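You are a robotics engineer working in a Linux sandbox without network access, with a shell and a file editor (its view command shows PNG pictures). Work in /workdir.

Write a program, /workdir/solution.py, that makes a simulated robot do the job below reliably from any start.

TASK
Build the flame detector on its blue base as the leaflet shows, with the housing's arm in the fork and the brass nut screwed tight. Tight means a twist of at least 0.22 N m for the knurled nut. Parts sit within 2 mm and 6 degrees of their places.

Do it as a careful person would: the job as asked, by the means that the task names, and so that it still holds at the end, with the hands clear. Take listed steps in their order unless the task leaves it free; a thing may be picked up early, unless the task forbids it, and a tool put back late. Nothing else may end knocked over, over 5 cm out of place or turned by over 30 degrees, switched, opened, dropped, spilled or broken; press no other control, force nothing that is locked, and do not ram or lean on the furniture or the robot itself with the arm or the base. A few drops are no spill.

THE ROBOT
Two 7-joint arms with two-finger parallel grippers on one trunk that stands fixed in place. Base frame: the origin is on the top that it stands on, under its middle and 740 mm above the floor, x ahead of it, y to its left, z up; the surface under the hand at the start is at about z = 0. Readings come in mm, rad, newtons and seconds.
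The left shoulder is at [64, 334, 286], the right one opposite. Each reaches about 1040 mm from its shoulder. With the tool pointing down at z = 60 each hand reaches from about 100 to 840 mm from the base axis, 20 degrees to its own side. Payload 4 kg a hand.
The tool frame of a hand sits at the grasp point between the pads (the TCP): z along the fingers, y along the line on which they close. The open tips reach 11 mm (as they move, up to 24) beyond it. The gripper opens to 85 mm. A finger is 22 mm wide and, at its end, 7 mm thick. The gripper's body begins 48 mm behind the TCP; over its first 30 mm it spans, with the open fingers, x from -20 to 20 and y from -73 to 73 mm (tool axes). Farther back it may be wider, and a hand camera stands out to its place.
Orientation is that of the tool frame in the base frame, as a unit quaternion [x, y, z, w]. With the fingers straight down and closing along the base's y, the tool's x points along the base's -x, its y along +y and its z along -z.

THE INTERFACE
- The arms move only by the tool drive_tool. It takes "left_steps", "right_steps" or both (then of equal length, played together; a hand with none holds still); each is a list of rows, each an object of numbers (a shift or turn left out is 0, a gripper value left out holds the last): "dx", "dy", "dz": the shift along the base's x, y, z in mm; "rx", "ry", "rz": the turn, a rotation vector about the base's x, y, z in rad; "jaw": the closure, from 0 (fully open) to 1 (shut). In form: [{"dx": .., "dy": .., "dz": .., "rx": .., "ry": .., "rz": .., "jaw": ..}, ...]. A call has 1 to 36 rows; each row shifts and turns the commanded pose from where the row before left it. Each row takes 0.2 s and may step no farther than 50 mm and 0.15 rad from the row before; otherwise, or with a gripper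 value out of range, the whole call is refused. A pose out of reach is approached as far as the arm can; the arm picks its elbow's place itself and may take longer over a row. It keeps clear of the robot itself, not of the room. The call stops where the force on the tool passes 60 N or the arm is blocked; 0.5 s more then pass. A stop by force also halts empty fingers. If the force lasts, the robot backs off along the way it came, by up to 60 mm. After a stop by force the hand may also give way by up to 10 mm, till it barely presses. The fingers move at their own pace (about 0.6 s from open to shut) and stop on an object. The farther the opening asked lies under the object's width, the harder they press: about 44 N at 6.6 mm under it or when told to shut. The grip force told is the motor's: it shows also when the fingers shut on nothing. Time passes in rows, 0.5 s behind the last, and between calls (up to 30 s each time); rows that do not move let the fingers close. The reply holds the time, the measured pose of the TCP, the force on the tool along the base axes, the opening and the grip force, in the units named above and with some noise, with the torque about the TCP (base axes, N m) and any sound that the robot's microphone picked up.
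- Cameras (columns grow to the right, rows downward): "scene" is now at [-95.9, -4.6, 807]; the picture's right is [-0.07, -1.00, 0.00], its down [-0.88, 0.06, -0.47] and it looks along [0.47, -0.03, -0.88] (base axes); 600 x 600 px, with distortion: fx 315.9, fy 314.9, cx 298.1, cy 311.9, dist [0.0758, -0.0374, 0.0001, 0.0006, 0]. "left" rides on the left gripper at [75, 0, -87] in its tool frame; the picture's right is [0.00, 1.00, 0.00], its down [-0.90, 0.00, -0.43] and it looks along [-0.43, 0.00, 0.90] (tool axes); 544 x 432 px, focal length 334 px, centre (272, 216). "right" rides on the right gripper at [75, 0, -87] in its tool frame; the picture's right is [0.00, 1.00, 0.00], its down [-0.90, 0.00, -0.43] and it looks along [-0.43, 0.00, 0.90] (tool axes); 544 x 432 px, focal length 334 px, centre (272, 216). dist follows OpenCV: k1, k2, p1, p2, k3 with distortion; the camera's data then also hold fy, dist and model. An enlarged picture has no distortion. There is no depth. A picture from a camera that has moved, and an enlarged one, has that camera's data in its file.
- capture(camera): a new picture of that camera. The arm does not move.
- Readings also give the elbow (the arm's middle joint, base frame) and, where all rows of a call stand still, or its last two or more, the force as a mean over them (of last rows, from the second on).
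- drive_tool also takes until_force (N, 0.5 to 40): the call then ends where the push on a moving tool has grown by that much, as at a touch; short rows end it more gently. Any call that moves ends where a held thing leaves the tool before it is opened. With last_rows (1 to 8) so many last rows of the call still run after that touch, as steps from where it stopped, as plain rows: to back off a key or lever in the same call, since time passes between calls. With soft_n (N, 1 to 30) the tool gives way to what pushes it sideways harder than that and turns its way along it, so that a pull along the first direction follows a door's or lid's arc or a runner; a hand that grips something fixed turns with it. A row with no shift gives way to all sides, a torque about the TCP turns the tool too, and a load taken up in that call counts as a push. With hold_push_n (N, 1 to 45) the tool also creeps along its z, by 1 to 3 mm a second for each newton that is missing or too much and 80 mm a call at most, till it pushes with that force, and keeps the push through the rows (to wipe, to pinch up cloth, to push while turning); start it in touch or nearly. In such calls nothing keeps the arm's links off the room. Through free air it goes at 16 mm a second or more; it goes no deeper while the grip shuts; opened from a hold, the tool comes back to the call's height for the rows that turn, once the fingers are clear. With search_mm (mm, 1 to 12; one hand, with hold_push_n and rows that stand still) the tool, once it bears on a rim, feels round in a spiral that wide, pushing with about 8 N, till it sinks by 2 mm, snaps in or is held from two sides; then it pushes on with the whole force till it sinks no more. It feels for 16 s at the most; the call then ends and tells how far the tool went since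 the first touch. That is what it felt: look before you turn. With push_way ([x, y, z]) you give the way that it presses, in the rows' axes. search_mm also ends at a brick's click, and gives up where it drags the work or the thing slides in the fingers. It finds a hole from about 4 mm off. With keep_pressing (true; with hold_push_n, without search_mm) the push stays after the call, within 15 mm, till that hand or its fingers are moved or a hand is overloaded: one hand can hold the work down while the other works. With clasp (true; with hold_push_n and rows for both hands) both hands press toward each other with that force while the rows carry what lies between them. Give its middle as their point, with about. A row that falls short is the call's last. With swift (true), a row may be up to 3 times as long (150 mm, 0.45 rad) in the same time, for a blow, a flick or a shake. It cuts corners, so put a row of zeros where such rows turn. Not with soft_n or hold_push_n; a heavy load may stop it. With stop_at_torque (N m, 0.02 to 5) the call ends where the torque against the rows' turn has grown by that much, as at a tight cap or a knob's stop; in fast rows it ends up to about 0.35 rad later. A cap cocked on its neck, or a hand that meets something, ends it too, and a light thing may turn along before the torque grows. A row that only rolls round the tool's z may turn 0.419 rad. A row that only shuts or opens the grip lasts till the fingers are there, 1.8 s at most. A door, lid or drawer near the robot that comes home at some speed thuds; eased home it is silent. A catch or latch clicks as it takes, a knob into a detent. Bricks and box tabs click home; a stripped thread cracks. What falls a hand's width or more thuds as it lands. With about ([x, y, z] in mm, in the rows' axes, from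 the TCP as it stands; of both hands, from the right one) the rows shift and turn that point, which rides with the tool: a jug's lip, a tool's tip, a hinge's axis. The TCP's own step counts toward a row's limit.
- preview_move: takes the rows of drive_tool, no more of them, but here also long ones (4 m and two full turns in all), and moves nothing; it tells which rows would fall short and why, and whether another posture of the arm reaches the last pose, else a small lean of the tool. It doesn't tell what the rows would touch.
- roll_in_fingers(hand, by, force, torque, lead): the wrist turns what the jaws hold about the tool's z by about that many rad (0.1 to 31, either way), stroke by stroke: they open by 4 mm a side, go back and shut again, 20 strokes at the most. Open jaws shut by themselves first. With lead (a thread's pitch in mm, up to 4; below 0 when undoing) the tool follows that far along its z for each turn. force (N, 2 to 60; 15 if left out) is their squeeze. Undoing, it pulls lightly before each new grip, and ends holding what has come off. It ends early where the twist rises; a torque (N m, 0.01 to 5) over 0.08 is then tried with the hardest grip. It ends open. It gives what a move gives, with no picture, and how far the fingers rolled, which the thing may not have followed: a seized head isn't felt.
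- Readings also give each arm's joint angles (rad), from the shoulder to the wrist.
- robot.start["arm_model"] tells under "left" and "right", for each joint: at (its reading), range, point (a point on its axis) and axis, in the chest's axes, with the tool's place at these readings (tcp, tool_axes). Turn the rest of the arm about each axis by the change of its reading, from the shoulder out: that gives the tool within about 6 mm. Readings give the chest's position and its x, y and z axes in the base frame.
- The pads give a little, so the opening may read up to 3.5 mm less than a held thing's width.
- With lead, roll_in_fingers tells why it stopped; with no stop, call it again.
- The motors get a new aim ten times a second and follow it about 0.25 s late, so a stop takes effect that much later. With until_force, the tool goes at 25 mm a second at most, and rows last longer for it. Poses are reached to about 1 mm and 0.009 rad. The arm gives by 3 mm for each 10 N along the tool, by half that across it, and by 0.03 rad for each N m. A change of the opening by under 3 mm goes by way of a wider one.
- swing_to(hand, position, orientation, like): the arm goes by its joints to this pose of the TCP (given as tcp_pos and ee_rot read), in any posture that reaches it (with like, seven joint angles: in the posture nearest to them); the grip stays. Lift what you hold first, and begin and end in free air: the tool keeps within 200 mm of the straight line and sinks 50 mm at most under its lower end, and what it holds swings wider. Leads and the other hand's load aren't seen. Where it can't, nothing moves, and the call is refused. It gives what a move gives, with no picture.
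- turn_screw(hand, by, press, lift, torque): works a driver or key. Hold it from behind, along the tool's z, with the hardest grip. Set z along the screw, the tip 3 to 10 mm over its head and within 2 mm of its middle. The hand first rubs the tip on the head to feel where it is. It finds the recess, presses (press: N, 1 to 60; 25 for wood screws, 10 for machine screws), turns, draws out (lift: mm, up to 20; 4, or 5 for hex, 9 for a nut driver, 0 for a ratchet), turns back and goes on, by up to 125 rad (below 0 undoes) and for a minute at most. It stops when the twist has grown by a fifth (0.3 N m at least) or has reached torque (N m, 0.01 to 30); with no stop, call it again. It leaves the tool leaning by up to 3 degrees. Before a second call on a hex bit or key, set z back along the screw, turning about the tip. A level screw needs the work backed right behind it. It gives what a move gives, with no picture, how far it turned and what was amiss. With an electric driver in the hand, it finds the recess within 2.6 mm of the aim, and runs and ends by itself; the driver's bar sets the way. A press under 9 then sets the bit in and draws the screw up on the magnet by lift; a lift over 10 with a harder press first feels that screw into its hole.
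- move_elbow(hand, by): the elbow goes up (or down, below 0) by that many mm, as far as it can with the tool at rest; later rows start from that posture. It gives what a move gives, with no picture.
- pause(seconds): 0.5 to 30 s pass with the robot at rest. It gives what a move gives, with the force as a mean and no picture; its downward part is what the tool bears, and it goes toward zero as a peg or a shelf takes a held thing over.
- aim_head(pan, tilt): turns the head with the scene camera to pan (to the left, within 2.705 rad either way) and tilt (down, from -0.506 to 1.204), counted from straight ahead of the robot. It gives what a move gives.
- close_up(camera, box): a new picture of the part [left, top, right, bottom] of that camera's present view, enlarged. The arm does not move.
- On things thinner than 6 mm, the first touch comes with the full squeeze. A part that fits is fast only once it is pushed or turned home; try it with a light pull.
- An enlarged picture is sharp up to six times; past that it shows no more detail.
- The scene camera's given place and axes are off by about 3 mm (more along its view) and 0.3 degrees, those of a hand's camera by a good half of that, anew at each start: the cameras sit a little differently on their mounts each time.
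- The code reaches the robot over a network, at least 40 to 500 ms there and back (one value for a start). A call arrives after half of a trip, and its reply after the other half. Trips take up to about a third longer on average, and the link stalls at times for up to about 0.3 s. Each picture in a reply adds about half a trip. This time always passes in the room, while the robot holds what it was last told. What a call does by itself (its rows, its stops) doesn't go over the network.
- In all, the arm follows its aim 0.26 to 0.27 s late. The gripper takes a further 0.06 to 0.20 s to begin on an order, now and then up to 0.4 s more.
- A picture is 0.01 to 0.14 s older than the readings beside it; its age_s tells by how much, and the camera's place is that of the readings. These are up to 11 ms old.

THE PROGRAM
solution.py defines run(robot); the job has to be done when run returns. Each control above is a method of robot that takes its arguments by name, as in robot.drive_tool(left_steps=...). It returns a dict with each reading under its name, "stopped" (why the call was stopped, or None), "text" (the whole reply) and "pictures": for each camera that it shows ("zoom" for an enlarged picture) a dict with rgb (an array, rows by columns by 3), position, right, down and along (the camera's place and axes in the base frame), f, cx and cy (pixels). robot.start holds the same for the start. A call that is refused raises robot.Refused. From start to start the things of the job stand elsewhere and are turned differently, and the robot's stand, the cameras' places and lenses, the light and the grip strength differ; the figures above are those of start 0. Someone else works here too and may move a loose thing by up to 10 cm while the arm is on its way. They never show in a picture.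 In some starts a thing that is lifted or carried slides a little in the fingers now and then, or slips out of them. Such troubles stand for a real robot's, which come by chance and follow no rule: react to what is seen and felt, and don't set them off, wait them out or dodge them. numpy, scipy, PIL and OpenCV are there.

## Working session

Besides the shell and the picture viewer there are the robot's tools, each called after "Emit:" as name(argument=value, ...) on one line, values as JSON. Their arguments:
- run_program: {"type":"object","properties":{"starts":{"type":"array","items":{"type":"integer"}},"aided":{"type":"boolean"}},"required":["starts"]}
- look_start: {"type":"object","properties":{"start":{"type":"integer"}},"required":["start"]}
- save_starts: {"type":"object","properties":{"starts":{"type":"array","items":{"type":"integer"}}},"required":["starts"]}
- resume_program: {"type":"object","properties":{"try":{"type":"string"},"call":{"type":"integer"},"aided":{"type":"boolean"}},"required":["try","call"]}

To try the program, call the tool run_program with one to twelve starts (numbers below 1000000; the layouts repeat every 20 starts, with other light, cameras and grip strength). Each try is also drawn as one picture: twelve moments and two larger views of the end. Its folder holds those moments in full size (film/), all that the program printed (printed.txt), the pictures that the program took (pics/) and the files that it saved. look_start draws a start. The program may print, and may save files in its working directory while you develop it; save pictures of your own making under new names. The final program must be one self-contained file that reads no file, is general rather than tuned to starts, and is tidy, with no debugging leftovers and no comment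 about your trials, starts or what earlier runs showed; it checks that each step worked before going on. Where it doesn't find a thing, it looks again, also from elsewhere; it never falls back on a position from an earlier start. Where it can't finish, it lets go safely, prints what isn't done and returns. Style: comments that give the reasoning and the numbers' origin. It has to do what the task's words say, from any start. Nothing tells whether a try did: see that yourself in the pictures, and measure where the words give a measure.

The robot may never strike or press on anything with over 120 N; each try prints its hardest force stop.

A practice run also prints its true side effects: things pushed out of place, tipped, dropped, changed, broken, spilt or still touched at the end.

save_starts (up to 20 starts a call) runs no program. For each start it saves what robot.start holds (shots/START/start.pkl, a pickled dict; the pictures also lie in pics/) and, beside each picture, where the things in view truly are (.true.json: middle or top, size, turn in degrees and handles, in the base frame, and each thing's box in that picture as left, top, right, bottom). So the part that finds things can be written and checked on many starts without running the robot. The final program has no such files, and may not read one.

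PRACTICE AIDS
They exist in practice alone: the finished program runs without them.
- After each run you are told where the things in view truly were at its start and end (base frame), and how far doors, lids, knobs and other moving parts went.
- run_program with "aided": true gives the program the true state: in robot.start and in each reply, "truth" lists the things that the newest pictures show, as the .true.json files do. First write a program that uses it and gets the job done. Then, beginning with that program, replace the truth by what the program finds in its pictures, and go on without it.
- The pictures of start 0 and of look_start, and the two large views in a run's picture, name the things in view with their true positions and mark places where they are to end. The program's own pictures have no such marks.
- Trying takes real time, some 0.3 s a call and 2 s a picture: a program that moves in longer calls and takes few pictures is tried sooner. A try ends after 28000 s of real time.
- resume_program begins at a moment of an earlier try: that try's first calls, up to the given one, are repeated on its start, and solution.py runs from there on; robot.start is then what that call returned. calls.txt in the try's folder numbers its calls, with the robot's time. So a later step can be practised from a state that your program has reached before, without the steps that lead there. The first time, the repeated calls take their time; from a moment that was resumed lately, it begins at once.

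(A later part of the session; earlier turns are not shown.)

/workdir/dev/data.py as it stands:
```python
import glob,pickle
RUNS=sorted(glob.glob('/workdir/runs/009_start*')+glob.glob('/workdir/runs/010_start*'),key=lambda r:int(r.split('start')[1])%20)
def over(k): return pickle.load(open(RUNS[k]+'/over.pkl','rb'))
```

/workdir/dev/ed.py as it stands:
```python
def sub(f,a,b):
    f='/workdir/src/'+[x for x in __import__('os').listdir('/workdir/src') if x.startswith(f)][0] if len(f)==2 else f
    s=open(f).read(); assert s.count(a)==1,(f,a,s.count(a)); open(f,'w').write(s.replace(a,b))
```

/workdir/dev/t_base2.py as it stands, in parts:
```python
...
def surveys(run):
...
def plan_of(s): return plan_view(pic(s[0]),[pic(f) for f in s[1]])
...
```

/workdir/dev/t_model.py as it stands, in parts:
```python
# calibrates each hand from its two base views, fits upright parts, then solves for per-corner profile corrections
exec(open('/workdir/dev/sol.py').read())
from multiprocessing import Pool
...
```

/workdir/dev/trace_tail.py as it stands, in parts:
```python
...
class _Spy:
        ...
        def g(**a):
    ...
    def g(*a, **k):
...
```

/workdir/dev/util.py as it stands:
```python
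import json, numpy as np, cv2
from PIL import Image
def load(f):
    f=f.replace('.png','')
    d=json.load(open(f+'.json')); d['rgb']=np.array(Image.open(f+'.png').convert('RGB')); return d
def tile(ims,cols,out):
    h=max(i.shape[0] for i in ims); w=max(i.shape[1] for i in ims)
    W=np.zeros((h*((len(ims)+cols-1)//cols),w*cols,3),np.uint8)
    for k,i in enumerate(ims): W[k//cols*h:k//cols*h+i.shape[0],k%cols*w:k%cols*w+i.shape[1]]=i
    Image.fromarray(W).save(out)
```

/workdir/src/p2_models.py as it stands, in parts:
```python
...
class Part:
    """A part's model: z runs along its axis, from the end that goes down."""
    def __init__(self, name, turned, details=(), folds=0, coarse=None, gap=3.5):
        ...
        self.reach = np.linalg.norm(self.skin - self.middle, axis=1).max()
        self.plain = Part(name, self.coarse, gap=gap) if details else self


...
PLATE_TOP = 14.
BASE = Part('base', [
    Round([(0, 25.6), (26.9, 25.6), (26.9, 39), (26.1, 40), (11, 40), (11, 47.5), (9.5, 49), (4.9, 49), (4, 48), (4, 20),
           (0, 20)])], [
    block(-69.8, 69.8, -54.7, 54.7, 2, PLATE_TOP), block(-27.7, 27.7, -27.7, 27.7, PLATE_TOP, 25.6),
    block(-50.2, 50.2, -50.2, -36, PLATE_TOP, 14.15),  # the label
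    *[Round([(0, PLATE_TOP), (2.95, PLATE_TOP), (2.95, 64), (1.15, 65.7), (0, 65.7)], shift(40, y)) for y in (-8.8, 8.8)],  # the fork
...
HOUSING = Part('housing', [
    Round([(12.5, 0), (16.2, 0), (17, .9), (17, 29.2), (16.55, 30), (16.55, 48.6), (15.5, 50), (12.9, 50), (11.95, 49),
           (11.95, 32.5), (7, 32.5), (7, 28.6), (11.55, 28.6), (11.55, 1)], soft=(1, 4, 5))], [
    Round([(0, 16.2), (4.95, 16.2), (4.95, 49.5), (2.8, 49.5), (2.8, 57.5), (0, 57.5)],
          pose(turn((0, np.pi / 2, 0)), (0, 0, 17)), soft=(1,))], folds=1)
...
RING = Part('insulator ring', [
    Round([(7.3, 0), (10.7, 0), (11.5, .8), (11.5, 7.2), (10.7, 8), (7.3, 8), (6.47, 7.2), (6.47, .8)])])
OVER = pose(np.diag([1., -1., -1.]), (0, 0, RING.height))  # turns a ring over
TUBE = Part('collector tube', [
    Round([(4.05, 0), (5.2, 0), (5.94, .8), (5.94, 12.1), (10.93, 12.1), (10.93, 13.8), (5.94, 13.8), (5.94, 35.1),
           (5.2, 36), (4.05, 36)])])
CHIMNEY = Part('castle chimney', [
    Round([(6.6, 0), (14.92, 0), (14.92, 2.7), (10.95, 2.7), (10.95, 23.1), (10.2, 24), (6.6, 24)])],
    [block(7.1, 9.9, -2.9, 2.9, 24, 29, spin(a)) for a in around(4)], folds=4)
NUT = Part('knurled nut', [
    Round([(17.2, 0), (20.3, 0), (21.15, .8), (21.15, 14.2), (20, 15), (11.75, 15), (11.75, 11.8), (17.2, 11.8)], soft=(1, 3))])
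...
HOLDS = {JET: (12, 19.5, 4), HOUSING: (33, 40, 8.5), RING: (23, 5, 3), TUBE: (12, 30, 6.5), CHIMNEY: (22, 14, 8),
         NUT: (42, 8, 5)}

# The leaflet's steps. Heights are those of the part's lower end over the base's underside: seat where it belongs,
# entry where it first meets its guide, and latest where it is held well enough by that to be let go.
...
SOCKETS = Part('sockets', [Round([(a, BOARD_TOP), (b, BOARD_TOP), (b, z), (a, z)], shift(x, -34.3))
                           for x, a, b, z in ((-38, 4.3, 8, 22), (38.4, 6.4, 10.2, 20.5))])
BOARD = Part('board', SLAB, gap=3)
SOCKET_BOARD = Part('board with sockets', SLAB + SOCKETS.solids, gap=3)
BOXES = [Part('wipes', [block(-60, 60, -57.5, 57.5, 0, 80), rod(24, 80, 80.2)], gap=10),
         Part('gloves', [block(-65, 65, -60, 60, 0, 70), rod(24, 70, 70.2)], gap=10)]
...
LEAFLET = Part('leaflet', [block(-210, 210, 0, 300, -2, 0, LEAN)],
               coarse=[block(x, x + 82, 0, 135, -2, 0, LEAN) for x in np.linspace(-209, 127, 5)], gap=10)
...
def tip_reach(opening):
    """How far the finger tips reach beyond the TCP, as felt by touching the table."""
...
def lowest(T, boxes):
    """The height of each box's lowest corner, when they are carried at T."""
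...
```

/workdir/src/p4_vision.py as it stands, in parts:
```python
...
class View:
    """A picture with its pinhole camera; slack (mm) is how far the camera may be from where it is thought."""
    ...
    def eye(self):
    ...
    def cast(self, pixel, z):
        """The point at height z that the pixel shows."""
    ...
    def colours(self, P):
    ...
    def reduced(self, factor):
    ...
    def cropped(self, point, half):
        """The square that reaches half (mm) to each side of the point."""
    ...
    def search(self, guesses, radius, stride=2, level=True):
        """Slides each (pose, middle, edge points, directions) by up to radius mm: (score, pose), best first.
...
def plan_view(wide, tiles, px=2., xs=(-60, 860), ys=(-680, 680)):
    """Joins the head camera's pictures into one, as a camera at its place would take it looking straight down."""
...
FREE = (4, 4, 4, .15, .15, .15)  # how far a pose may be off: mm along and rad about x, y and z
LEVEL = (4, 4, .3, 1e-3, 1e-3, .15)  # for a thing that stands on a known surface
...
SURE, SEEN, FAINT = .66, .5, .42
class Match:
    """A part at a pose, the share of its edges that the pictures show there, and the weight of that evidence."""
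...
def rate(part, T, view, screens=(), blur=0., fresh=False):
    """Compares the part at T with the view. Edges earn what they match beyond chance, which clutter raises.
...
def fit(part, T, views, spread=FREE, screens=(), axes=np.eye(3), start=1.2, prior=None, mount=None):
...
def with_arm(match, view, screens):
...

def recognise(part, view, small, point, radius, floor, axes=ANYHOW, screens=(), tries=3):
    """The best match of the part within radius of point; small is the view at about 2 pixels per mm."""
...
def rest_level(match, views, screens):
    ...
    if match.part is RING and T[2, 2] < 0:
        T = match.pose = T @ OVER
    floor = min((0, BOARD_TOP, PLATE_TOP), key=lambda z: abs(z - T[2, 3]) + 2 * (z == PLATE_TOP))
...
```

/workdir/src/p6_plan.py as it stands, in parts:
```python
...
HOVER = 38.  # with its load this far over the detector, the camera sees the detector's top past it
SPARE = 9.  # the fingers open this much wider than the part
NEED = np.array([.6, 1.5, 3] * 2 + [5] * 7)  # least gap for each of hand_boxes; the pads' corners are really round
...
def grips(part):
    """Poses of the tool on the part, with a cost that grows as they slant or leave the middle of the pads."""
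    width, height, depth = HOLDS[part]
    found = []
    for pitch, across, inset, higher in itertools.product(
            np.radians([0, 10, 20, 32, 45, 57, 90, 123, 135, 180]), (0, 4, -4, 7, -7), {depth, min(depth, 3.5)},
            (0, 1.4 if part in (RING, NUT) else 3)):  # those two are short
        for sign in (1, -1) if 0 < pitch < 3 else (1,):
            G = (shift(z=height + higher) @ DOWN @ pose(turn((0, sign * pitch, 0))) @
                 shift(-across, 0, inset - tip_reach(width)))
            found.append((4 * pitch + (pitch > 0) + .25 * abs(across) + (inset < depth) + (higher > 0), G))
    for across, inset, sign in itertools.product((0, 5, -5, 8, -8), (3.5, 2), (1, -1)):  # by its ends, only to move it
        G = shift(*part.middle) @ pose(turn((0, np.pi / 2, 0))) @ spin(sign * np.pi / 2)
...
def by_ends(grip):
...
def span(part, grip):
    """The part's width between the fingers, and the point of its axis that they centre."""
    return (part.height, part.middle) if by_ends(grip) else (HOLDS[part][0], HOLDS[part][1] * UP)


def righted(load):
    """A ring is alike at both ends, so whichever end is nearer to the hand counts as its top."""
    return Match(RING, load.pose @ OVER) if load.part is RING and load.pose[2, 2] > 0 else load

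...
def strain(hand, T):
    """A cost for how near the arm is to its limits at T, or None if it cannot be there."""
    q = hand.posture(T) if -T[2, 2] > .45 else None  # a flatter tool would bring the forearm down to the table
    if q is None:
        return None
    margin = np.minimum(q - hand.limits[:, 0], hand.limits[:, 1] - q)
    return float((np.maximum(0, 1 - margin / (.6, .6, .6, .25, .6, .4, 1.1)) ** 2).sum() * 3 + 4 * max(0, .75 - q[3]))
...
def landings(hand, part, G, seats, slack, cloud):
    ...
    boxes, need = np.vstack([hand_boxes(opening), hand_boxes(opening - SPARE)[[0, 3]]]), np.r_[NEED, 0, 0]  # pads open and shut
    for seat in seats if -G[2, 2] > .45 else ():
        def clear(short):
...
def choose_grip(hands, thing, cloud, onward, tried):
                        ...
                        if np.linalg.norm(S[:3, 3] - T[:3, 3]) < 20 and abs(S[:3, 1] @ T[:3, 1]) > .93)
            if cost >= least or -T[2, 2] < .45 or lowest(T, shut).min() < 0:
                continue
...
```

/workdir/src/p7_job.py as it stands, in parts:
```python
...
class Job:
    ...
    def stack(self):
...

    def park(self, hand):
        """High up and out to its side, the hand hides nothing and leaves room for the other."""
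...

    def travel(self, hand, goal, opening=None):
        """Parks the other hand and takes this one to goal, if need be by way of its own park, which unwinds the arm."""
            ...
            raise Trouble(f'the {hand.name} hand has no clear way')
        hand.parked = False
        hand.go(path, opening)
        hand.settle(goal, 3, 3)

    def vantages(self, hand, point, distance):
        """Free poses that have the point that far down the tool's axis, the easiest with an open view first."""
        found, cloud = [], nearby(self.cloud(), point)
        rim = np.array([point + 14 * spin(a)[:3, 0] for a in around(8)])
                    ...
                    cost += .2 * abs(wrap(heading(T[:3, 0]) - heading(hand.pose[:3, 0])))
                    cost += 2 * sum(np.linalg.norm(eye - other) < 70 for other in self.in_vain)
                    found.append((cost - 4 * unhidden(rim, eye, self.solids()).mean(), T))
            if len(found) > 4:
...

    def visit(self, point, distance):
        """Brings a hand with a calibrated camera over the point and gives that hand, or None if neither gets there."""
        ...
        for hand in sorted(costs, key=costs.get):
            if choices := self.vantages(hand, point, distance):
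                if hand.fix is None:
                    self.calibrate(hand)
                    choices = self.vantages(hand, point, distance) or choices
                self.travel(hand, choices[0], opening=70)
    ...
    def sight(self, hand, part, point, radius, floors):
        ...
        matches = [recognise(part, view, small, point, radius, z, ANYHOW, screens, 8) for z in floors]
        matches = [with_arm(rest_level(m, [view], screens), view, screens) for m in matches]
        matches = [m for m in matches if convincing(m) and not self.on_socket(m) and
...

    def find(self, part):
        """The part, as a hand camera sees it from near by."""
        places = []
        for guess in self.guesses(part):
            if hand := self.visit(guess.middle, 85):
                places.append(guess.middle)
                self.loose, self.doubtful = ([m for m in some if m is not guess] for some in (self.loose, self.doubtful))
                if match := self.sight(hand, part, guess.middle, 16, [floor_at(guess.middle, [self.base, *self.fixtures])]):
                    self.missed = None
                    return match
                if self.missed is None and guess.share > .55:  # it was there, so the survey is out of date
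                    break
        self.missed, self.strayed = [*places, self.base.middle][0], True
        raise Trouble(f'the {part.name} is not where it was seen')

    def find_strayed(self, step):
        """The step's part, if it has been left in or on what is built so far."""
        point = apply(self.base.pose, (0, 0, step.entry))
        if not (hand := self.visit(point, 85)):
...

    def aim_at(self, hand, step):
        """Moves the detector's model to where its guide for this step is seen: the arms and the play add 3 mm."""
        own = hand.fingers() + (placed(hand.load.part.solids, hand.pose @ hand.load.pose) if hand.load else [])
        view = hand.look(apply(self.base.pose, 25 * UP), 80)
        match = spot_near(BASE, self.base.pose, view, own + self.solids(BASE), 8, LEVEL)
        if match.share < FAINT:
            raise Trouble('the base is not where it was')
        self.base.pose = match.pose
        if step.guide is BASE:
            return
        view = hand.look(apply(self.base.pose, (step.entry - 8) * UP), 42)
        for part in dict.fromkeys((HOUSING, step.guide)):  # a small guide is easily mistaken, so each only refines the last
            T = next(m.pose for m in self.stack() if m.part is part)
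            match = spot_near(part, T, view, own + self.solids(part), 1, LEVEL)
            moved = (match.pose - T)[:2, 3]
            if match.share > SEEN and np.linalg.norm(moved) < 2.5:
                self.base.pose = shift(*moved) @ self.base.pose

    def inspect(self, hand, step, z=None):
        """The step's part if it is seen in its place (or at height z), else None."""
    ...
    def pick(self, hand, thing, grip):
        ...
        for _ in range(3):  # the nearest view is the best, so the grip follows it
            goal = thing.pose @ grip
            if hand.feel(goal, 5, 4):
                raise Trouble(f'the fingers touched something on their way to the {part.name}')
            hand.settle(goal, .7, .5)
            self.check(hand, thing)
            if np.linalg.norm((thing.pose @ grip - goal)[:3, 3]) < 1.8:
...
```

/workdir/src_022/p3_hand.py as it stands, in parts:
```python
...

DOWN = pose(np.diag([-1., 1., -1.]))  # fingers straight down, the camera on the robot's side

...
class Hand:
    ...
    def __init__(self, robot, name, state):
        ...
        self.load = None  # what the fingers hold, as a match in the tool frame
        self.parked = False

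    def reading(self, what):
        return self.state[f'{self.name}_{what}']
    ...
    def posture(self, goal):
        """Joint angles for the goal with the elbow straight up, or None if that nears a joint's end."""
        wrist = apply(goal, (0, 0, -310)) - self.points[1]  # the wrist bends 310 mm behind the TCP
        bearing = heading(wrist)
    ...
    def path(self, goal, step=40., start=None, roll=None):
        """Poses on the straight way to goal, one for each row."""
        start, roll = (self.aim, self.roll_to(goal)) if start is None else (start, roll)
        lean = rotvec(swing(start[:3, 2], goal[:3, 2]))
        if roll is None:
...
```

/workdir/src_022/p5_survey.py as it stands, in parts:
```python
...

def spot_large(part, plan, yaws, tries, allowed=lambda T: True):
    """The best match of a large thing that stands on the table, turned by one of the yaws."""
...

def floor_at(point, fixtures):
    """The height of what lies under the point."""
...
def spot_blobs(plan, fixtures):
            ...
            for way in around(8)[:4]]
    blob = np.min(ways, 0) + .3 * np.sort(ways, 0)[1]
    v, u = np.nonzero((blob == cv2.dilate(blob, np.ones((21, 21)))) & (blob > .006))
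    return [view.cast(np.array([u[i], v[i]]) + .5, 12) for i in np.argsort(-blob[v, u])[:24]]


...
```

View /workdir/m.png

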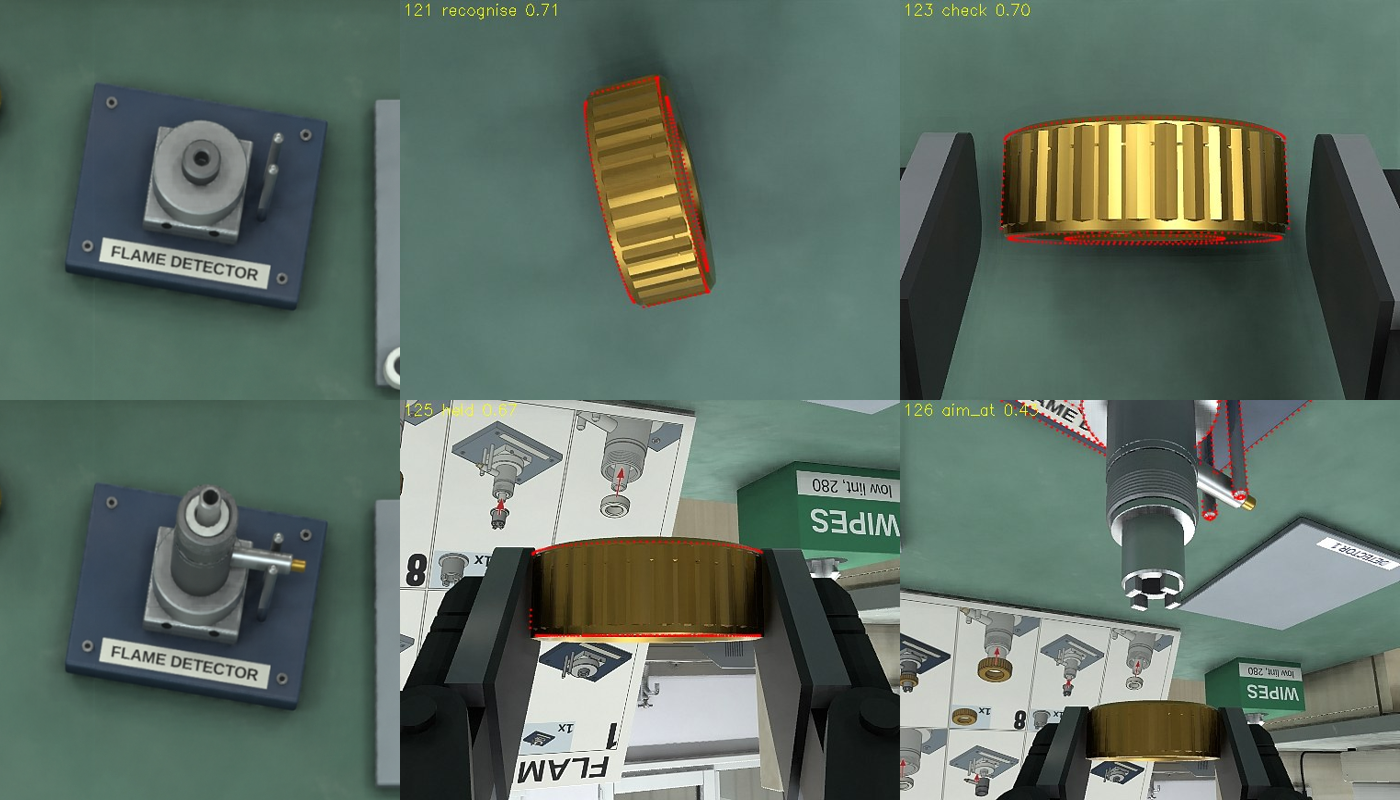

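```bash
cd /workdir && cat > /tmp/e.py <<'E'
import sys; sys.path.insert(0,'/workdir/dev')
from ed import sub
# 1 short roll for local moves
sub('p3', '''        """Poses on the straight way to goal, one for each row."""
        start, roll = (self.aim, self.roll_to(goal)) if start is None else (start, roll)
''', '''        """Poses on the straight way to goal, one for each row; it rolls the short way round unless told otherwise."""
        start = self.aim if start is None else start
''')
sub('p3', "        self.parked = False\n", "        self.parked = False\n        self.way_back = []  # from the end of its last journey to the middle of that\n")
# 2 pole and other arm
sub('p6', '''    q = hand.posture(T) if -T[2, 2] > .45 else None  # a flatter tool would bring the forearm down to the table
    if q is None:
        return None
''', '''    x, y, _ = apply(T, WRIST) * (1, hand.side, 1)
    if x < 60 and y < 60 or np.hypot(x - 60, y + 332) < 135:  # the wrist would be round the pole, or at the other arm
        return None
    if -T[2, 2] < STEEP or (q := hand.posture(T)) is None:
        return None
''')
sub('p6', "SPARE = 9.", "STEEP = .45  # the cosine of the tool's greatest slant; a flatter tool would bring the forearm down to the table\nSPARE = 9.")
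sub('p6', "if -G[2, 2] > .45 else", "if -G[2, 2] > STEEP else")
sub('p6', "or -T[2, 2] < .45 or", "or -T[2, 2] < STEEP or")
sub('p3', "wrist = apply(goal, (0, 0, -310)) - self.points[1]  # the wrist bends 310 mm behind the TCP", "wrist = apply(goal, WRIST) - self.points[1]")
sub('p3', "DOWN = pose(", "WRIST = (0, 0, -310)  # where the wrist bends, in the tool frame\nDOWN = pose(")
# 3 park
s=open('/workdir/src/p7_job.py').read()
a=s.index('    def park('); b=s.index('    def travel(')
s=s[:a]+'''    def rise(self, hand):
        """Takes the hand high above the table; tells whether there was a way."""
        here = hand.pose
        goals = [shift(300, 400 * hand.side, 300) @ spin(np.pi) @ DOWN]
        goals += [pose(here[:3, :3], (x, here[1, 3], 340)) for x in (np.clip(here[0, 3], 200, 380), 300)]
        if path := next(filter(None, (self.route(hand, goal) for goal in goals)), None):
            hand.go(path)
        return bool(path)

    def park(self, hand):
        """High up and out to its side, the hand hides nothing and leaves room for the other."""
        if hand.parked:
            return
        if not self.base:  # at the start the hands are high above the table already
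            hand.go(hand.path(shift(-40, 0, 380 - hand.pose[2, 3]) @ hand.pose))
        elif not self.rise(hand):  # the arm is in a corner, so it goes back the way it came
            for T in hand.way_back:
                hand.move(T)
            if not self.rise(hand):
                hand.move(shift(z=300 - hand.pose[2, 3]) @ hand.aim, 20)
            if hand.pose[2, 3] < 250:  # a swing may dip by 50 mm and stray sideways, over the detector's 120
                raise Trouble(f'the {hand.name} hand has no clear way up')
        hand.swing_to(shift(300, 480 * hand.side, 360) @ spin(np.pi) @ DOWN)
        hand.parked = True

'''+s[b:]
open('/workdir/src/p7_job.py','w').write(s)
sub('p7', "        hand.parked = False\n        hand.go(path, opening)", "        hand.parked, hand.way_back = False, path[len(path) // 2:][::-1]\n        hand.go(path, opening)")
# 4 holds from below
sub('p2', "         NUT: (42, 8, 5)}\n", "         NUT: (42, 8, 5)}\nHOLDS_BELOW = {**HOLDS, TUBE: (12, 5.5, 5), CHIMNEY: (30, 1.4, 6)}  # from the lower end, the flanges bar the way to those\n")
sub('p6', '''    width, height, depth = HOLDS[part]
    found = []
    for pitch, across, inset, higher in itertools.product(
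            np.radians([0, 10, 20, 32, 45, 57, 90, 123, 135, 180]), (0, 4, -4, 7, -7), {depth, min(depth, 3.5)},
            (0, 1.4 if part in (RING, NUT) else 3)):  # those two are short
        for sign in (1, -1) if 0 < pitch < 3 else (1,):
            G = (shift(z=height + higher) @ DOWN @ pose(turn((0, sign * pitch, 0))) @
                 shift(-across, 0, inset - tip_reach(width)))
            found.append((4 * pitch + (pitch > 0) + .25 * abs(across) + (inset < depth) + (higher > 0), G))
''', '''    found, raised = [], 1.4 if part in (RING, NUT) else 3  # those two are short
    for pitch in np.radians([0, 10, 20, 32, 45, 57, 90, 123, 135, 180]):
        width, height, depth = (HOLDS_BELOW if pitch > 2 else HOLDS)[part]
        for across, inset, higher, lean in itertools.product((0, 4, -4, 7, -7), {depth, min(depth, 3.5)}, (0, raised),
                                                             (pitch, -pitch) if 0 < pitch < 3 else (pitch,)):
            G = shift(z=height + higher) @ DOWN @ pose(turn((0, lean, 0))) @ shift(-across, 0, inset - tip_reach(width))
            found.append((4 * pitch + (pitch > 0) + .25 * abs(across) + (inset < depth) + (higher > 0), G))
''')
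sub('p6', '''    return (part.height, part.middle) if by_ends(grip) else (HOLDS[part][0], HOLDS[part][1] * UP)
''', '''    width, height, _ = (HOLDS_BELOW if grip[2, 2] > .4 else HOLDS)[part]
    return (part.height, part.middle) if by_ends(grip) else (width, height * UP)
''')
# 5 touch near the goal
sub('p7', '''            goal = thing.pose @ grip
            if hand.feel(goal, 5, 4):
                raise Trouble(f'the fingers touched something on their way to the {part.name}')
            hand.settle(goal, .7, .5)
''', '''            if hand.feel(thing.pose @ grip, 5, 4):
                if np.linalg.norm((thing.pose @ grip - hand.pose)[:3, 3]) > 4.5:
                    raise Trouble(f'the fingers touched something on their way to the {part.name}')
                grip = inv(thing.pose) @ shift(z=1.5) @ thing.pose @ grip  # so near, it is what the part lies on
            goal = thing.pose @ grip
            hand.settle(goal, .7, .5)
''')
# 6 base by colour
s=open('/workdir/src/p5_survey.py').read()
a=s.index('def spot_large('); b=s.index('def floor_at(')
s=s[:a]+'''def spot_large(part, views, guesses, tries, allowed=lambda T: True):
    """The best match of a large thing that stands on the table, near one of the guesses (as for View.search)."""
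    coarse, fine = views
    matches, tried = [Match(part, np.eye(4))], []
    for _, T in coarse.search(guesses, 52, stride=1):
        if allowed(T) and all(np.linalg.norm(T[:2, 3] - S[:2, 3]) > 20 or T[:3, 0] @ S[:3, 0] < .98 for S in tried):
            tried.append(T)
            if part is LEAFLET:  # its panels look alike, but only the right place is pale all over
                T = max((T @ shift(82 * k) for k in range(-4, 5)),
                        key=lambda S: coarse.colours(apply(S, part.skin)).min(1).mean())
            matches.append(fit(part, T, [fine], (8, 8, .1, 1e-4, 1e-4, .1), start=2.5))
        if len(tried) == tries:
            break
    return max(matches, key=lambda m: m.score)


def peaks(image, apart, least):
    """The pixels that are highest within apart of themselves, the highest first."""
    v, u = np.nonzero((image == cv2.dilate(image, np.ones((2 * apart + 1,) * 2))) & (image > least))
    return (np.c_[u, v] + .5)[np.argsort(-image[v, u])]


def spot_base(views):
    """The base: its edges are looked for round the bluest patches. Its plate is up to a fifth more blue than green."""
    coarse = views[0]
    red, green, blue = np.moveaxis(coarse.rgb.astype(np.float32) + 1, 2, 0)
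    blueness = np.clip(blue / np.maximum(red, green) - .95, 0, .2) * (red < 1.25 * green)  # the purple carton is redder
    best = Match(BASE, np.eye(4))
    for pixel in peaks(cv2.GaussianBlur(blueness, (0, 0), 14), 15, 0)[:6]:
        guesses = []
        for yaw in around(72):
            T = shift(*coarse.cast(pixel, PLATE_TOP)[:2]) @ spin(yaw)
            guesses.append((T, BASE.middle, *outline(placed(BASE.solids, np.eye(4)), apply(inv(T), coarse.eye), 6)))
        best = max(best, spot_large(BASE, views, guesses, 4), key=lambda m: m.score)
        if best.share > FAINT:
            break
    return best


def spot_fixtures(plan):
    """The base, and the leaflet, boxes and boards; these last face the robot, give or take 25 degrees."""
    views = plan.reduced(1 / 6), plan.reduced(.5)
    middle = np.array([(x, y, 10) for x in np.linspace(-60, 60, 7) for y in np.linspace(-45, 45, 6)])

    def anywhere(part):
        P, D = outline(placed(part.coarse, np.eye(4)), np.array([0, -100, 2e3]), 6)
        return [(shift(x, y) @ spin(yaw), P.mean(0), P, D) for x in range(100, 701, 100) for y in range(-500, 501, 100)
                for yaw in np.radians(np.arange(-115, -64, 5))]

    def on_free_mat(T):  # and not green like the mat, or behind the leaflet
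        red, green, blue = np.median(views[0].colours(apply(T, middle)), 0)
        return (green < .56 * (red + blue) and apply(inv(found[0].pose), T[:3, 3])[1] < -30 and
                all(np.linalg.norm(T[:2, 3] - m.pose[:2, 3]) > 110 for m in [base, *found[1:]]))

    base = spot_base(views)
    found = [spot_large(part, views, anywhere(part), 3) for part in (LEAFLET, *BOXES)]
    for _ in range(2):
        found.append(spot_large(BOARD, views, anywhere(BOARD), 4, on_free_mat))
    max(found[-2:], key=lambda b: rate(SOCKETS, b.pose, plan.cropped(b.middle, 130), blur=.8).score).part = SOCKET_BOARD
    return base, [m for m in found if m.share > .22]


'''+s[b:]
open('/workdir/src/p5_survey.py','w').write(s)
sub('p5', '''    blob = np.min(ways, 0) + .3 * np.sort(ways, 0)[1]
    v, u = np.nonzero((blob == cv2.dilate(blob, np.ones((21, 21)))) & (blob > .006))
    return [view.cast(np.array([u[i], v[i]]) + .5, 12) for i in np.argsort(-blob[v, u])[:24]]
''', '''    return [view.cast(pixel, 12) for pixel in peaks(np.min(ways, 0) + .3 * np.sort(ways, 0)[1], 10, .006)[:24]]
''')
# 7 nut either way
sub('p2', "OVER = pose(np.diag([1., -1., -1.]), (0, 0, RING.height))  # turns a ring over\n", "")
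sub('p2', "        self.plain = Part(", "        self.over = pose(np.diag([1., -1., -1.]), (0, 0, self.height))  # turns it upside down\n        self.plain = Part(")
sub('p4', "T @ OVER", "T @ RING.over")
sub('p6', "load.pose @ OVER", "load.pose @ RING.over")
sub('p4', '''def recognise(part, view''', '''def with_face(match, view, screens):
    """The nut's outline is alike both ways up, so one of its faces must give that; edge on it is no match."""
    if match.part is not NUT:
        return match
    if abs(unit(view.eye - match.middle) @ match.pose[:3, 2]) < .25:
        return Match(NUT, match.pose)
    return max(match, fit(NUT, match.pose @ NUT.over, [view], FREE, screens, start=.6), key=lambda m: m.score)


def recognise(part, view''')
sub('p7', "with_arm(rest_level(m, [view], screens), view, screens) for m", "with_arm(rest_level(with_face(m, view, screens), [view], screens), view, screens) for m")
sub('p7', '''    def vantages(self, hand, point, distance):
        """Free poses that have the point that far down the tool's axis, the easiest with an open view first."""
''', '''    def vantages(self, hand, point, distance, face=np.zeros(3)):
        """Free poses that have the point that far down the tool's axis, the best first.

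        The best are easy for the arm, have an open and new view, and look along the direction of face.
        """
''')
sub('p7', "                    cost += 2 * sum(np.linalg.norm(eye - other) < 70 for other in self.in_vain)\n", "                    cost += 2 * sum(np.linalg.norm(eye - e) < 70 for e in self.in_vain) - 12 * abs(unit(eye - point) @ face)\n")
sub('p7', "    def visit(self, point, distance):", "    def visit(self, point, distance, face=np.zeros(3)):")
sub('p7', "if choices := self.vantages(hand, point, distance):", "if choices := self.vantages(hand, point, distance, face):")
sub('p7', "choices = self.vantages(hand, point, distance) or choices", "choices = self.vantages(hand, point, distance, face) or choices")
s=open('/workdir/src/p7_job.py').read()
a=s.index('    def find(self'); b=s.index('    def find_strayed(')
s=s[:a]+'''    def find(self, part):
        """The part, as a hand camera sees it from near by."""
        places = []
        for guess in self.guesses(part):
            sure, floors = guess.share > .55, [floor_at(guess.middle, [self.base, *self.fixtures])]
            self.loose, self.doubtful = ([m for m in some if m is not guess] for some in (self.loose, self.doubtful))
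            for _ in range(1 + sure):
                if hand := self.visit(guess.middle, 85, guess.pose[:3, 2] * (1, 1, 0) * (part is NUT)):
                    places.append(guess.middle)
                    if match := self.sight(hand, part, guess.middle, 16, floors):
                        self.missed = None
                        return match
            if sure and self.missed is None:  # it was there, so the survey is out of date
                break
        self.missed, self.strayed = [*places, self.base.middle][0], True
        raise Trouble(f'the {part.name} is not where it was seen')

'''+s[b:]
a=s.index('    def aim_at('); b=s.index('    def inspect(')
s=s[:a]+'''    def aim_at(self, hand, step):
        """Moves the detector's model to where its guide for this step is seen: the arms and the play add 3 mm."""
        own = hand.fingers() + (placed(hand.load.part.solids, hand.pose @ hand.load.pose) if hand.load else [])
        seen = False
        for part in [BASE] if step.guide is BASE else dict.fromkeys((BASE, HOUSING, step.guide)):
            if part in (BASE, HOUSING):
                height, half = (25, 80) if part is BASE else (step.entry - 8, 42)
                view = hand.look(apply(self.base.pose, height * UP), half)
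            elif not seen:  # a small guide is easily mistaken, so it only refines what a large part has shown
                break
            T = next(m.pose for m in self.stack() if m.part is part)
            match = spot_near(part, T, view, own + self.solids(part), 1 if seen else 7, LEVEL)
            moved = (match.pose - T)[:2, 3]
            if match.share > (FAINT if part is BASE else SEEN) and not (seen and np.linalg.norm(moved) > 2.5):
                self.base.pose, seen = match.pose if part is BASE else shift(*moved) @ self.base.pose, True
        if not seen:
            raise Trouble('the base is not where it was')

'''+s[b:]
open('/workdir/src/p7_job.py','w').write(s)
E
python3 /tmp/e.py; cd dev; cat > t_base3.py <<'E'
from t_base2 import *
runs=[r.split('/')[-1] for r in sorted(glob.glob('/workdir/runs/*')) if r.split('/')[-1][:3] in ('019','022','023','024','021','018','017')][int(sys.argv[1])::2]
for run in runs:
    S=surveys(run); out=[]
    for s in {0:S[0],len(S)-1:S[-1]}.values():
        plan=plan_of(s); t=time.time(); b=spot_base((plan.reduced(1/6),plan.reduced(.5)))
        out.append('%.2f %.0f,%.0f h%.0f %.1fs'%(b.share,*b.pose[:2,3],np.degrees(heading(b.pose[:3,0])),time.time()-t))
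    h=re.findall(r'    fix.*h(-?\d+)',open('/workdir/runs/%s/log.txt'%run).read())
    print(run[-7:],out,h[:1],flush=True)
E
(python3 t_base3.py 0 > /tmp/a & python3 t_base3.py 1 > /tmp/b; wait); cat /tmp/a /tmp/b
```

```text
_start1 ['0.64 201,58 h80 1.1s', '0.49 130,46 h78 1.1s'] ['80']
_start4 ['0.71 283,-96 h-106 1.2s', '0.59 283,-96 h-106 1.5s'] ['-106']
_start4 ['0.71 283,-96 h-106 1.4s'] ['-106']
_start8 ['0.67 177,-29 h-93 1.2s', '0.57 177,-29 h-93 1.4s'] ['-93']
start42 ['0.69 272,27 h90 2.4s', '0.55 272,27 h90 2.7s'] ['90']
start45 ['0.61 359,-6 h-104 0.6s'] ['-104']
start49 ['0.67 212,-73 h80 3.4s', '0.59 212,-73 h80 3.5s'] ['81']
start51 ['0.54 231,-13 h162 0.7s', '0.45 231,-13 h162 1.3s'] ['162']
start65 ['0.68 367,-2 h-104 1.9s', '0.55 367,-2 h-104 1.9s'] ['-104']
start69 ['0.67 213,-76 h80 1.8s', '0.57 213,-76 h81 1.9s'] ['80']
start54 ['0.64 356,-71 h-14 1.8s', '0.54 356,-71 h-14 2.1s'] ['-14']
start56 ['0.67 154,90 h14 1.9s', '0.59 154,90 h14 2.0s'] ['14']
start65 ['0.68 367,-2 h-104 2.0s', '0.55 367,-2 h-104 1.8s'] ['-104']
start57 ['0.62 351,-35 h7 1.3s'] ['7']
start71 ['0.67 233,-20 h162 1.3s'] ['162']
start79 ['0.70 255,105 h-96 0.7s', '0.70 255,105 h-96 0.7s'] ['-96']
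start82 ['0.57 264,23 h90 1.3s', '0.49 264,23 h90 1.3s'] ['90']
start89 ['0.69 217,-70 h81 2.1s', '0.58 217,-70 h81 2.0s'] ['80']
start12 ['0.69 362,49 h2 1.7s', '0.57 362,49 h2 1.2s'] ['2']
start19 ['0.70 255,98 h-96 2.0s', '0.69 255,98 h-96 1.9s'] ['-96']
_start7 ['0.66 276,71 h17 1.8s', '0.57 276,71 h17 1.9s'] ['16']
start40 ['0.66 246,19 h-63 1.8s'] ['-64']
start43 ['0.72 338,-65 h-100 2.0s', '0.59 338,-65 h-100 2.0s'] ['-100']
start46 ['0.72 280,-22 h-112 1.9s', '0.61 280,-22 h-112 2.3s'] ['-112']
start50 ['0.61 207,35 h-17 1.9s', '0.55 207,35 h-17 1.9s'] ['-17']
start60 ['0.63 247,21 h-64 2.1s', '0.55 247,21 h-64 1.7s'] ['-64']
start66 ['0.70 282,-22 h-112 0.7s', '0.58 282,-22 h-112 0.7s'] ['-112']
start53 ['0.54 339,31 h94 1.2s', '0.40 338,31 h-86 3.8s'] ['94']
start55 ['0.65 306,-80 h102 1.3s', '0.54 306,-80 h102 1.3s'] ['102']
start63 ['0.66 335,-67 h-100 1.2s', '0.54 335,-67 h-100 1.4s'] ['-100']
start55 ['0.65 306,-80 h102 1.3s', '0.53 306,-80 h102 1.2s'] ['102']
start65 ['0.68 367,-2 h-104 1.9s', '0.56 367,-2 h-104 2.0s'] ['-104']
start78 ['0.64 241,30 h-154 1.2s', '0.55 241,30 h-154 1.3s'] ['-154']
start80 ['0.66 247,16 h-64 2.1s'] ['-64']
start83 ['0.68 334,-65 h-99 2.1s', '0.56 334,-65 h-99 1.7s'] ['-100']
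```

```bash
cd /workdir && cat > /tmp/e.py <<'E'
import sys; sys.path.insert(0,'/workdir/dev')
from ed import sub
sub('p5', '''            if part is LEAFLET:  # its panels look alike, but only the right place is pale all over
                T = max((T @ shift(82 * k) for k in range(-4, 5)),
                        key=lambda S: coarse.colours(apply(S, part.skin)).min(1).mean())
''', '''            if part is LEAFLET:  # its panels look alike, but only the right place is pale all over
                T = palest(coarse, part.skin, [T @ shift(82 * k) for k in range(-4, 5)])
            if part is BASE:  # its plate looks alike both ways round, but for the white label
                T = palest(coarse, LABEL.skin(5), [T, T @ spin(np.pi)])
''')
sub('p5', "def spot_large(", '''def palest(view, points, poses):
    return max(poses, key=lambda T: view.colours(apply(T, points)).min(1).mean())


def spot_large(''')
sub('p5', "or T[:3, 0] @ S[:3, 0] < .98", "or abs(T[:3, 0] @ S[:3, 0]) < .98")
sub('p2', "    block(-50.2, 50.2, -50.2, -36, PLATE_TOP, 14.15),  # the label\n", "")
sub('p2', "PLATE_TOP, 25.6),\n", "PLATE_TOP, 25.6), LABEL,\n")
sub('p2', "BASE = Part('base'", "LABEL = block(-50.2, 50.2, -50.2, -36, PLATE_TOP, 14.15)\nBASE = Part('base'")
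E
python3 /tmp/e.py; cd dev; (python3 t_base3.py 0 > /tmp/a & python3 t_base3.py 1 > /tmp/b; wait); cat /tmp/a /tmp/b | python3 -c "
import sys,re
L=[l for l in sys.stdin]; bad=[l for l in L if any(abs((int(h)-int(re.findall(r\"\['(-?\d+)'\]\",l)[0])+180)%360-180)>2 for h in re.findall(r' h(-?\d+)',l))]
print(len(L),'bad',bad,'least share',min(re.findall(r\"'(0\.\d\d) \",''.join(L))))"; cat t_survey.py | head -30; (T=179.9 python3 t_plan.py 1 6 5 & T=179.9 python3 t_plan.py 1 5 36; wait)
```

```text
35 bad [] least share 0.45
exec(open('/workdir/dev/sol.py').read())
from multiprocessing import Pool
cv2.setNumThreads(1)
def job(k):
    o=over(k); t0=time.time(); plan=plan_view(o['wide'],o['tiles']); t1=time.time()
    base,others=spot_fixtures(plan); t2=time.time(); fx=[base]+others
    blobs=spot_blobs(plan,fx); ms,db=spot_parts(plan,fx,(JET,HOUSING,RING,TUBE,CHIMNEY,NUT)); t3=time.time()
    tb=[t for t in o['things'] if t['name']=='detector base'][0]
    s='%2d t %.0f leaflet %.2f blobs %d'%(k,t3-t0,fx[1].share,len(blobs))
    used=set(); good=[]
    for t in o['things']:
        part=BY.get(t['name'])
        if part is None or part is BASE: continue
        P=true_mid(t)+np.r_[base.pose[:2,3]-tb['centre'][:2],0]; c=[m for m in ms if m.part is part and np.linalg.norm((m.middle-P)[:2])<10]
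        if not c: s+=' | MISS %s at %s blob %.0f'%(part.name,P,min(np.linalg.norm((b-P)[:2]) for b in blobs))+str([(round(m.share,2),int(m.score)) for m in db if m.part is part and np.linalg.norm((m.middle-P)[:2])<10])
        else:
            used.add(id(c[0])); good.append((part.name,c[0].share,c[0].score))
            if abs(np.degrees(tilt(c[0].pose))-t['tilt'])>12: s+=' | tilt %s %d/%d'%(part.name,np.degrees(tilt(c[0].pose)),t['tilt'])
    f=[m for m in ms if id(m) not in used and m.score>30]
    if f: s+=' | false '+', '.join('%s %.2f %d (%d %d)'%(m.part.name.split()[-1],m.share,m.score,*m.middle[:2]) for m in f[:2])
    im=draw(plan,[(m.part,m.pose) for m in fx],col=(255,255,0)); im=draw(plan,[(m.part,m.pose) for m in ms],im)
    for b in blobs: cv2.circle(im,plan.project(b).astype(int).tolist(),40,(0,255,255),2)
    Image.fromarray(cv2.resize(im,None,fx=.5,fy=.5,interpolation=cv2.INTER_AREA)).save('/tmp/s%d.png'%k)
    return s,good
ks=[int(a) for a in sys.argv[1:]] or range(20)
R=Pool(2).map(job,ks,1)
for s,_ in R: print(s)
G=sum((g for _,g in R),[])
for n in sorted({g[0] for g in G}): print(n,'share',np.percentile([r[1] for r in G if r[0]==n],[0,10,50,100])*100,'score',np.percentile([r[2] for r in G if r[0]==n],[0,10,50,100]))
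collector tube ['123>57! (17s)', '123>57! (12s)', '123>45! (14s)', '123>45! (14s)', '123>45! (16s)']
knurled nut ['180>32! (15s)', '135>45! (25s)', '123>32! (9s)', '123>45! (14s)', '180>45! (33s)']
castle chimney ['135>57! (46s)', '123>45! (26s)', '123>57! (42s)', '135>45! (48s)', '123>57>0! (66s)', '135>45! (35s)']
```

```bash
cd /workdir && cat > /tmp/e.py <<'E'
import sys; sys.path.insert(0,'/workdir/dev')
from ed import sub
sub('p6', '''            if cost >= least or -T[2, 2] < STEEP or lowest(T, shut).min() < 0:
''', '''            key = hand, round(float(a % (2 * np.pi / part.folds)), 2) if part.folds else 0  # what follows depends on these
            if cost + later.get(key, 0) >= least or -T[2, 2] < STEEP or lowest(T, shut).min() < 0:
''')
sub('p6', '''            key = hand, round(float(a % (2 * np.pi / part.folds)), 2) if part.folds else 0
            if key not''', '''            if key not''')
E
python3 /tmp/e.py; cd dev; python3 t_survey.py | cut -c1-200; (T=179.9 python3 t_plan.py 1 3 5 & python3 t_plan.py 1 5 2; wait)
```

```text
 0 t 25 leaflet 0.53 blobs 24 | false housing 0.48 32 (27 -302)
 1 t 39 leaflet 0.39 blobs 24 | MISS flame jet at [ 93.9 380.9  18. ] blob 136[] | MISS housing at [182.9 492.4  33. ] blob 192[] | MISS insulator ring at [262.9  64.9  12. ] blob 16[] | MISS collecto
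 2 t 21 leaflet 0.69 blobs 24 | false housing 0.83 41 (196 -481)
 3 t 23 leaflet 0.58 blobs 24
 4 t 21 leaflet 0.59 blobs 24 | false housing 0.83 31 (152 416)
 5 t 27 leaflet 0.59 blobs 24 | false housing 0.60 38 (24 -315), housing 0.59 36 (24 321)
 6 t 26 leaflet 0.43 blobs 24 | MISS insulator ring at [110.1 -64.    4. ] blob 4[(np.float64(0.52), 56), (np.float64(0.52), 53)] | false tube 0.61 65 (105 -63), housing 0.45 34 (430 36)
 7 t 21 leaflet 0.68 blobs 24
 8 t 31 leaflet 0.50 blobs 24 | MISS insulator ring at [86.2 29.3  4. ] blob 8[(np.float64(0.56), 36), (np.float64(0.56), 36)] | false tube 0.69 36 (83 28), housing 0.47 49 (174 -41)
 9 t 25 leaflet 0.53 blobs 24 | false housing 0.92 35 (176 460)
10 t 33 leaflet 0.54 blobs 24 | false housing 0.53 34 (22 319)
11 t 37 leaflet 0.42 blobs 24 | MISS insulator ring at [96.9 84.   4. ] blob 5[(np.float64(0.51), 53), (np.float64(0.5), 47)] | false tube 0.64 71 (93 80)
12 t 23 leaflet 0.54 blobs 24 | false nut 0.55 57 (559 -480)
13 t 28 leaflet 0.64 blobs 24 | false housing 0.63 38 (26 319), nut 0.48 38 (575 -479)
14 t 22 leaflet 0.46 blobs 24 | MISS insulator ring at [ 157.7 -118.9    4. ] blob 4[(np.float64(0.51), 53), (np.float64(0.51), 53)] | false tube 0.63 60 (153 -117), housing 0.48 52 (341 -91)
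15 t 33 leaflet 0.63 blobs 24
16 t 33 leaflet 0.64 blobs 24 | false ring 0.55 50 (155 -120), housing 0.47 32 (403 -139)
17 t 25 leaflet 0.58 blobs 24
18 t 30 leaflet 0.55 blobs 24 | false ring 0.50 44 (174 -184), housing 0.58 37 (26 -314)
19 t 21 leaflet 0.49 blobs 24
castle chimney share [56.6 62.6 69.2 73.2] score [ 96.2 127.8 141.8 166.5]
collector tube share [45.2 53.8 68.5 78.6] score [33.9 45.4 83.3 95.9]
flame jet share [55.1 59.5 69.8 83.2] score [32.2 33.9 55.7 80.2]
housing share [55.1 56.7 60.2 67.6] score [125.7 132.5 150.  194.2]
insulator ring share [54.7 56.4 61.1 70.3] score [ 65.4  66.5  81.1 107.2]
knurled nut share [58.3 64.5 74.5 86.8] score [ 68.6 106.6 156.  186.8]
insulator ring ['90>0! (9s)', '32>0! (9s)', '57>0! (9s)', '90>32>0! (13s)', '45>0! (10s)']
castle chimney ['135>57! (34s)', '123>45! (22s)', '123>57! (30s)']
```

```bash
cd /workdir/dev && cat > /tmp/t.py <<'E'
import sys; sys.path.insert(0,'/workdir/dev')
from sol import *
o=over(1); plan=plan_view(o['wide'],o['tiles']); views=plan.reduced(1/6),plan.reduced(.5); coarse=views[0]
tb=[t for t in o['things'] if t['name']=='detector base'][0]; print(tb['centre'],tb['yaw'])
b=spot_base(views); print(b.share,b.score,b.pose[:3,3])
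red, green, blue = np.moveaxis(coarse.rgb.astype(np.float32) + 1, 2, 0)
bl = np.clip(blue / np.maximum(red, green) - .95, 0, .2) * (red < 1.25 * green); g=cv2.GaussianBlur(bl,(0,0),14)
for p in peaks(g,15,0)[:8]: print(coarse.cast(p,14),'%.3f'%g[int(p[1]),int(p[0])])
print(coarse.colours(apply(shift(*tb['centre'][:2])@spin(np.radians(tb['yaw'])),[(50,30,14),(-50,30,14),(-50,0,14)])))
Image.fromarray(np.hstack([coarse.rgb,np.dstack([(bl*1270).astype(np.uint8)]*3)])).save('/workdir/m.png')
E
python3 /tmp/t.py
```

```text
[199.0, 57.0, 33.0] 80.0
0.19425175386449975 -73.31546730615942 [203.9 273.9  -0. ]
[ 505.7 -350.3   14. ] 0.184
[211. 251.  14.] 0.147
[ 208.  -149.8   14. ] 0.146
[-7.2  0.5 14. ] 0.140
[146.1 519.3  14. ] 0.139
[ 140.2 -515.4   14. ] 0.138
[193.3  56.5  14. ] 0.135
[458.6 -82.   14. ] 0.118
[[ 74.  87. 112.]
 [ 66.  78. 103.]
 [ 62.  75. 100.]]
```

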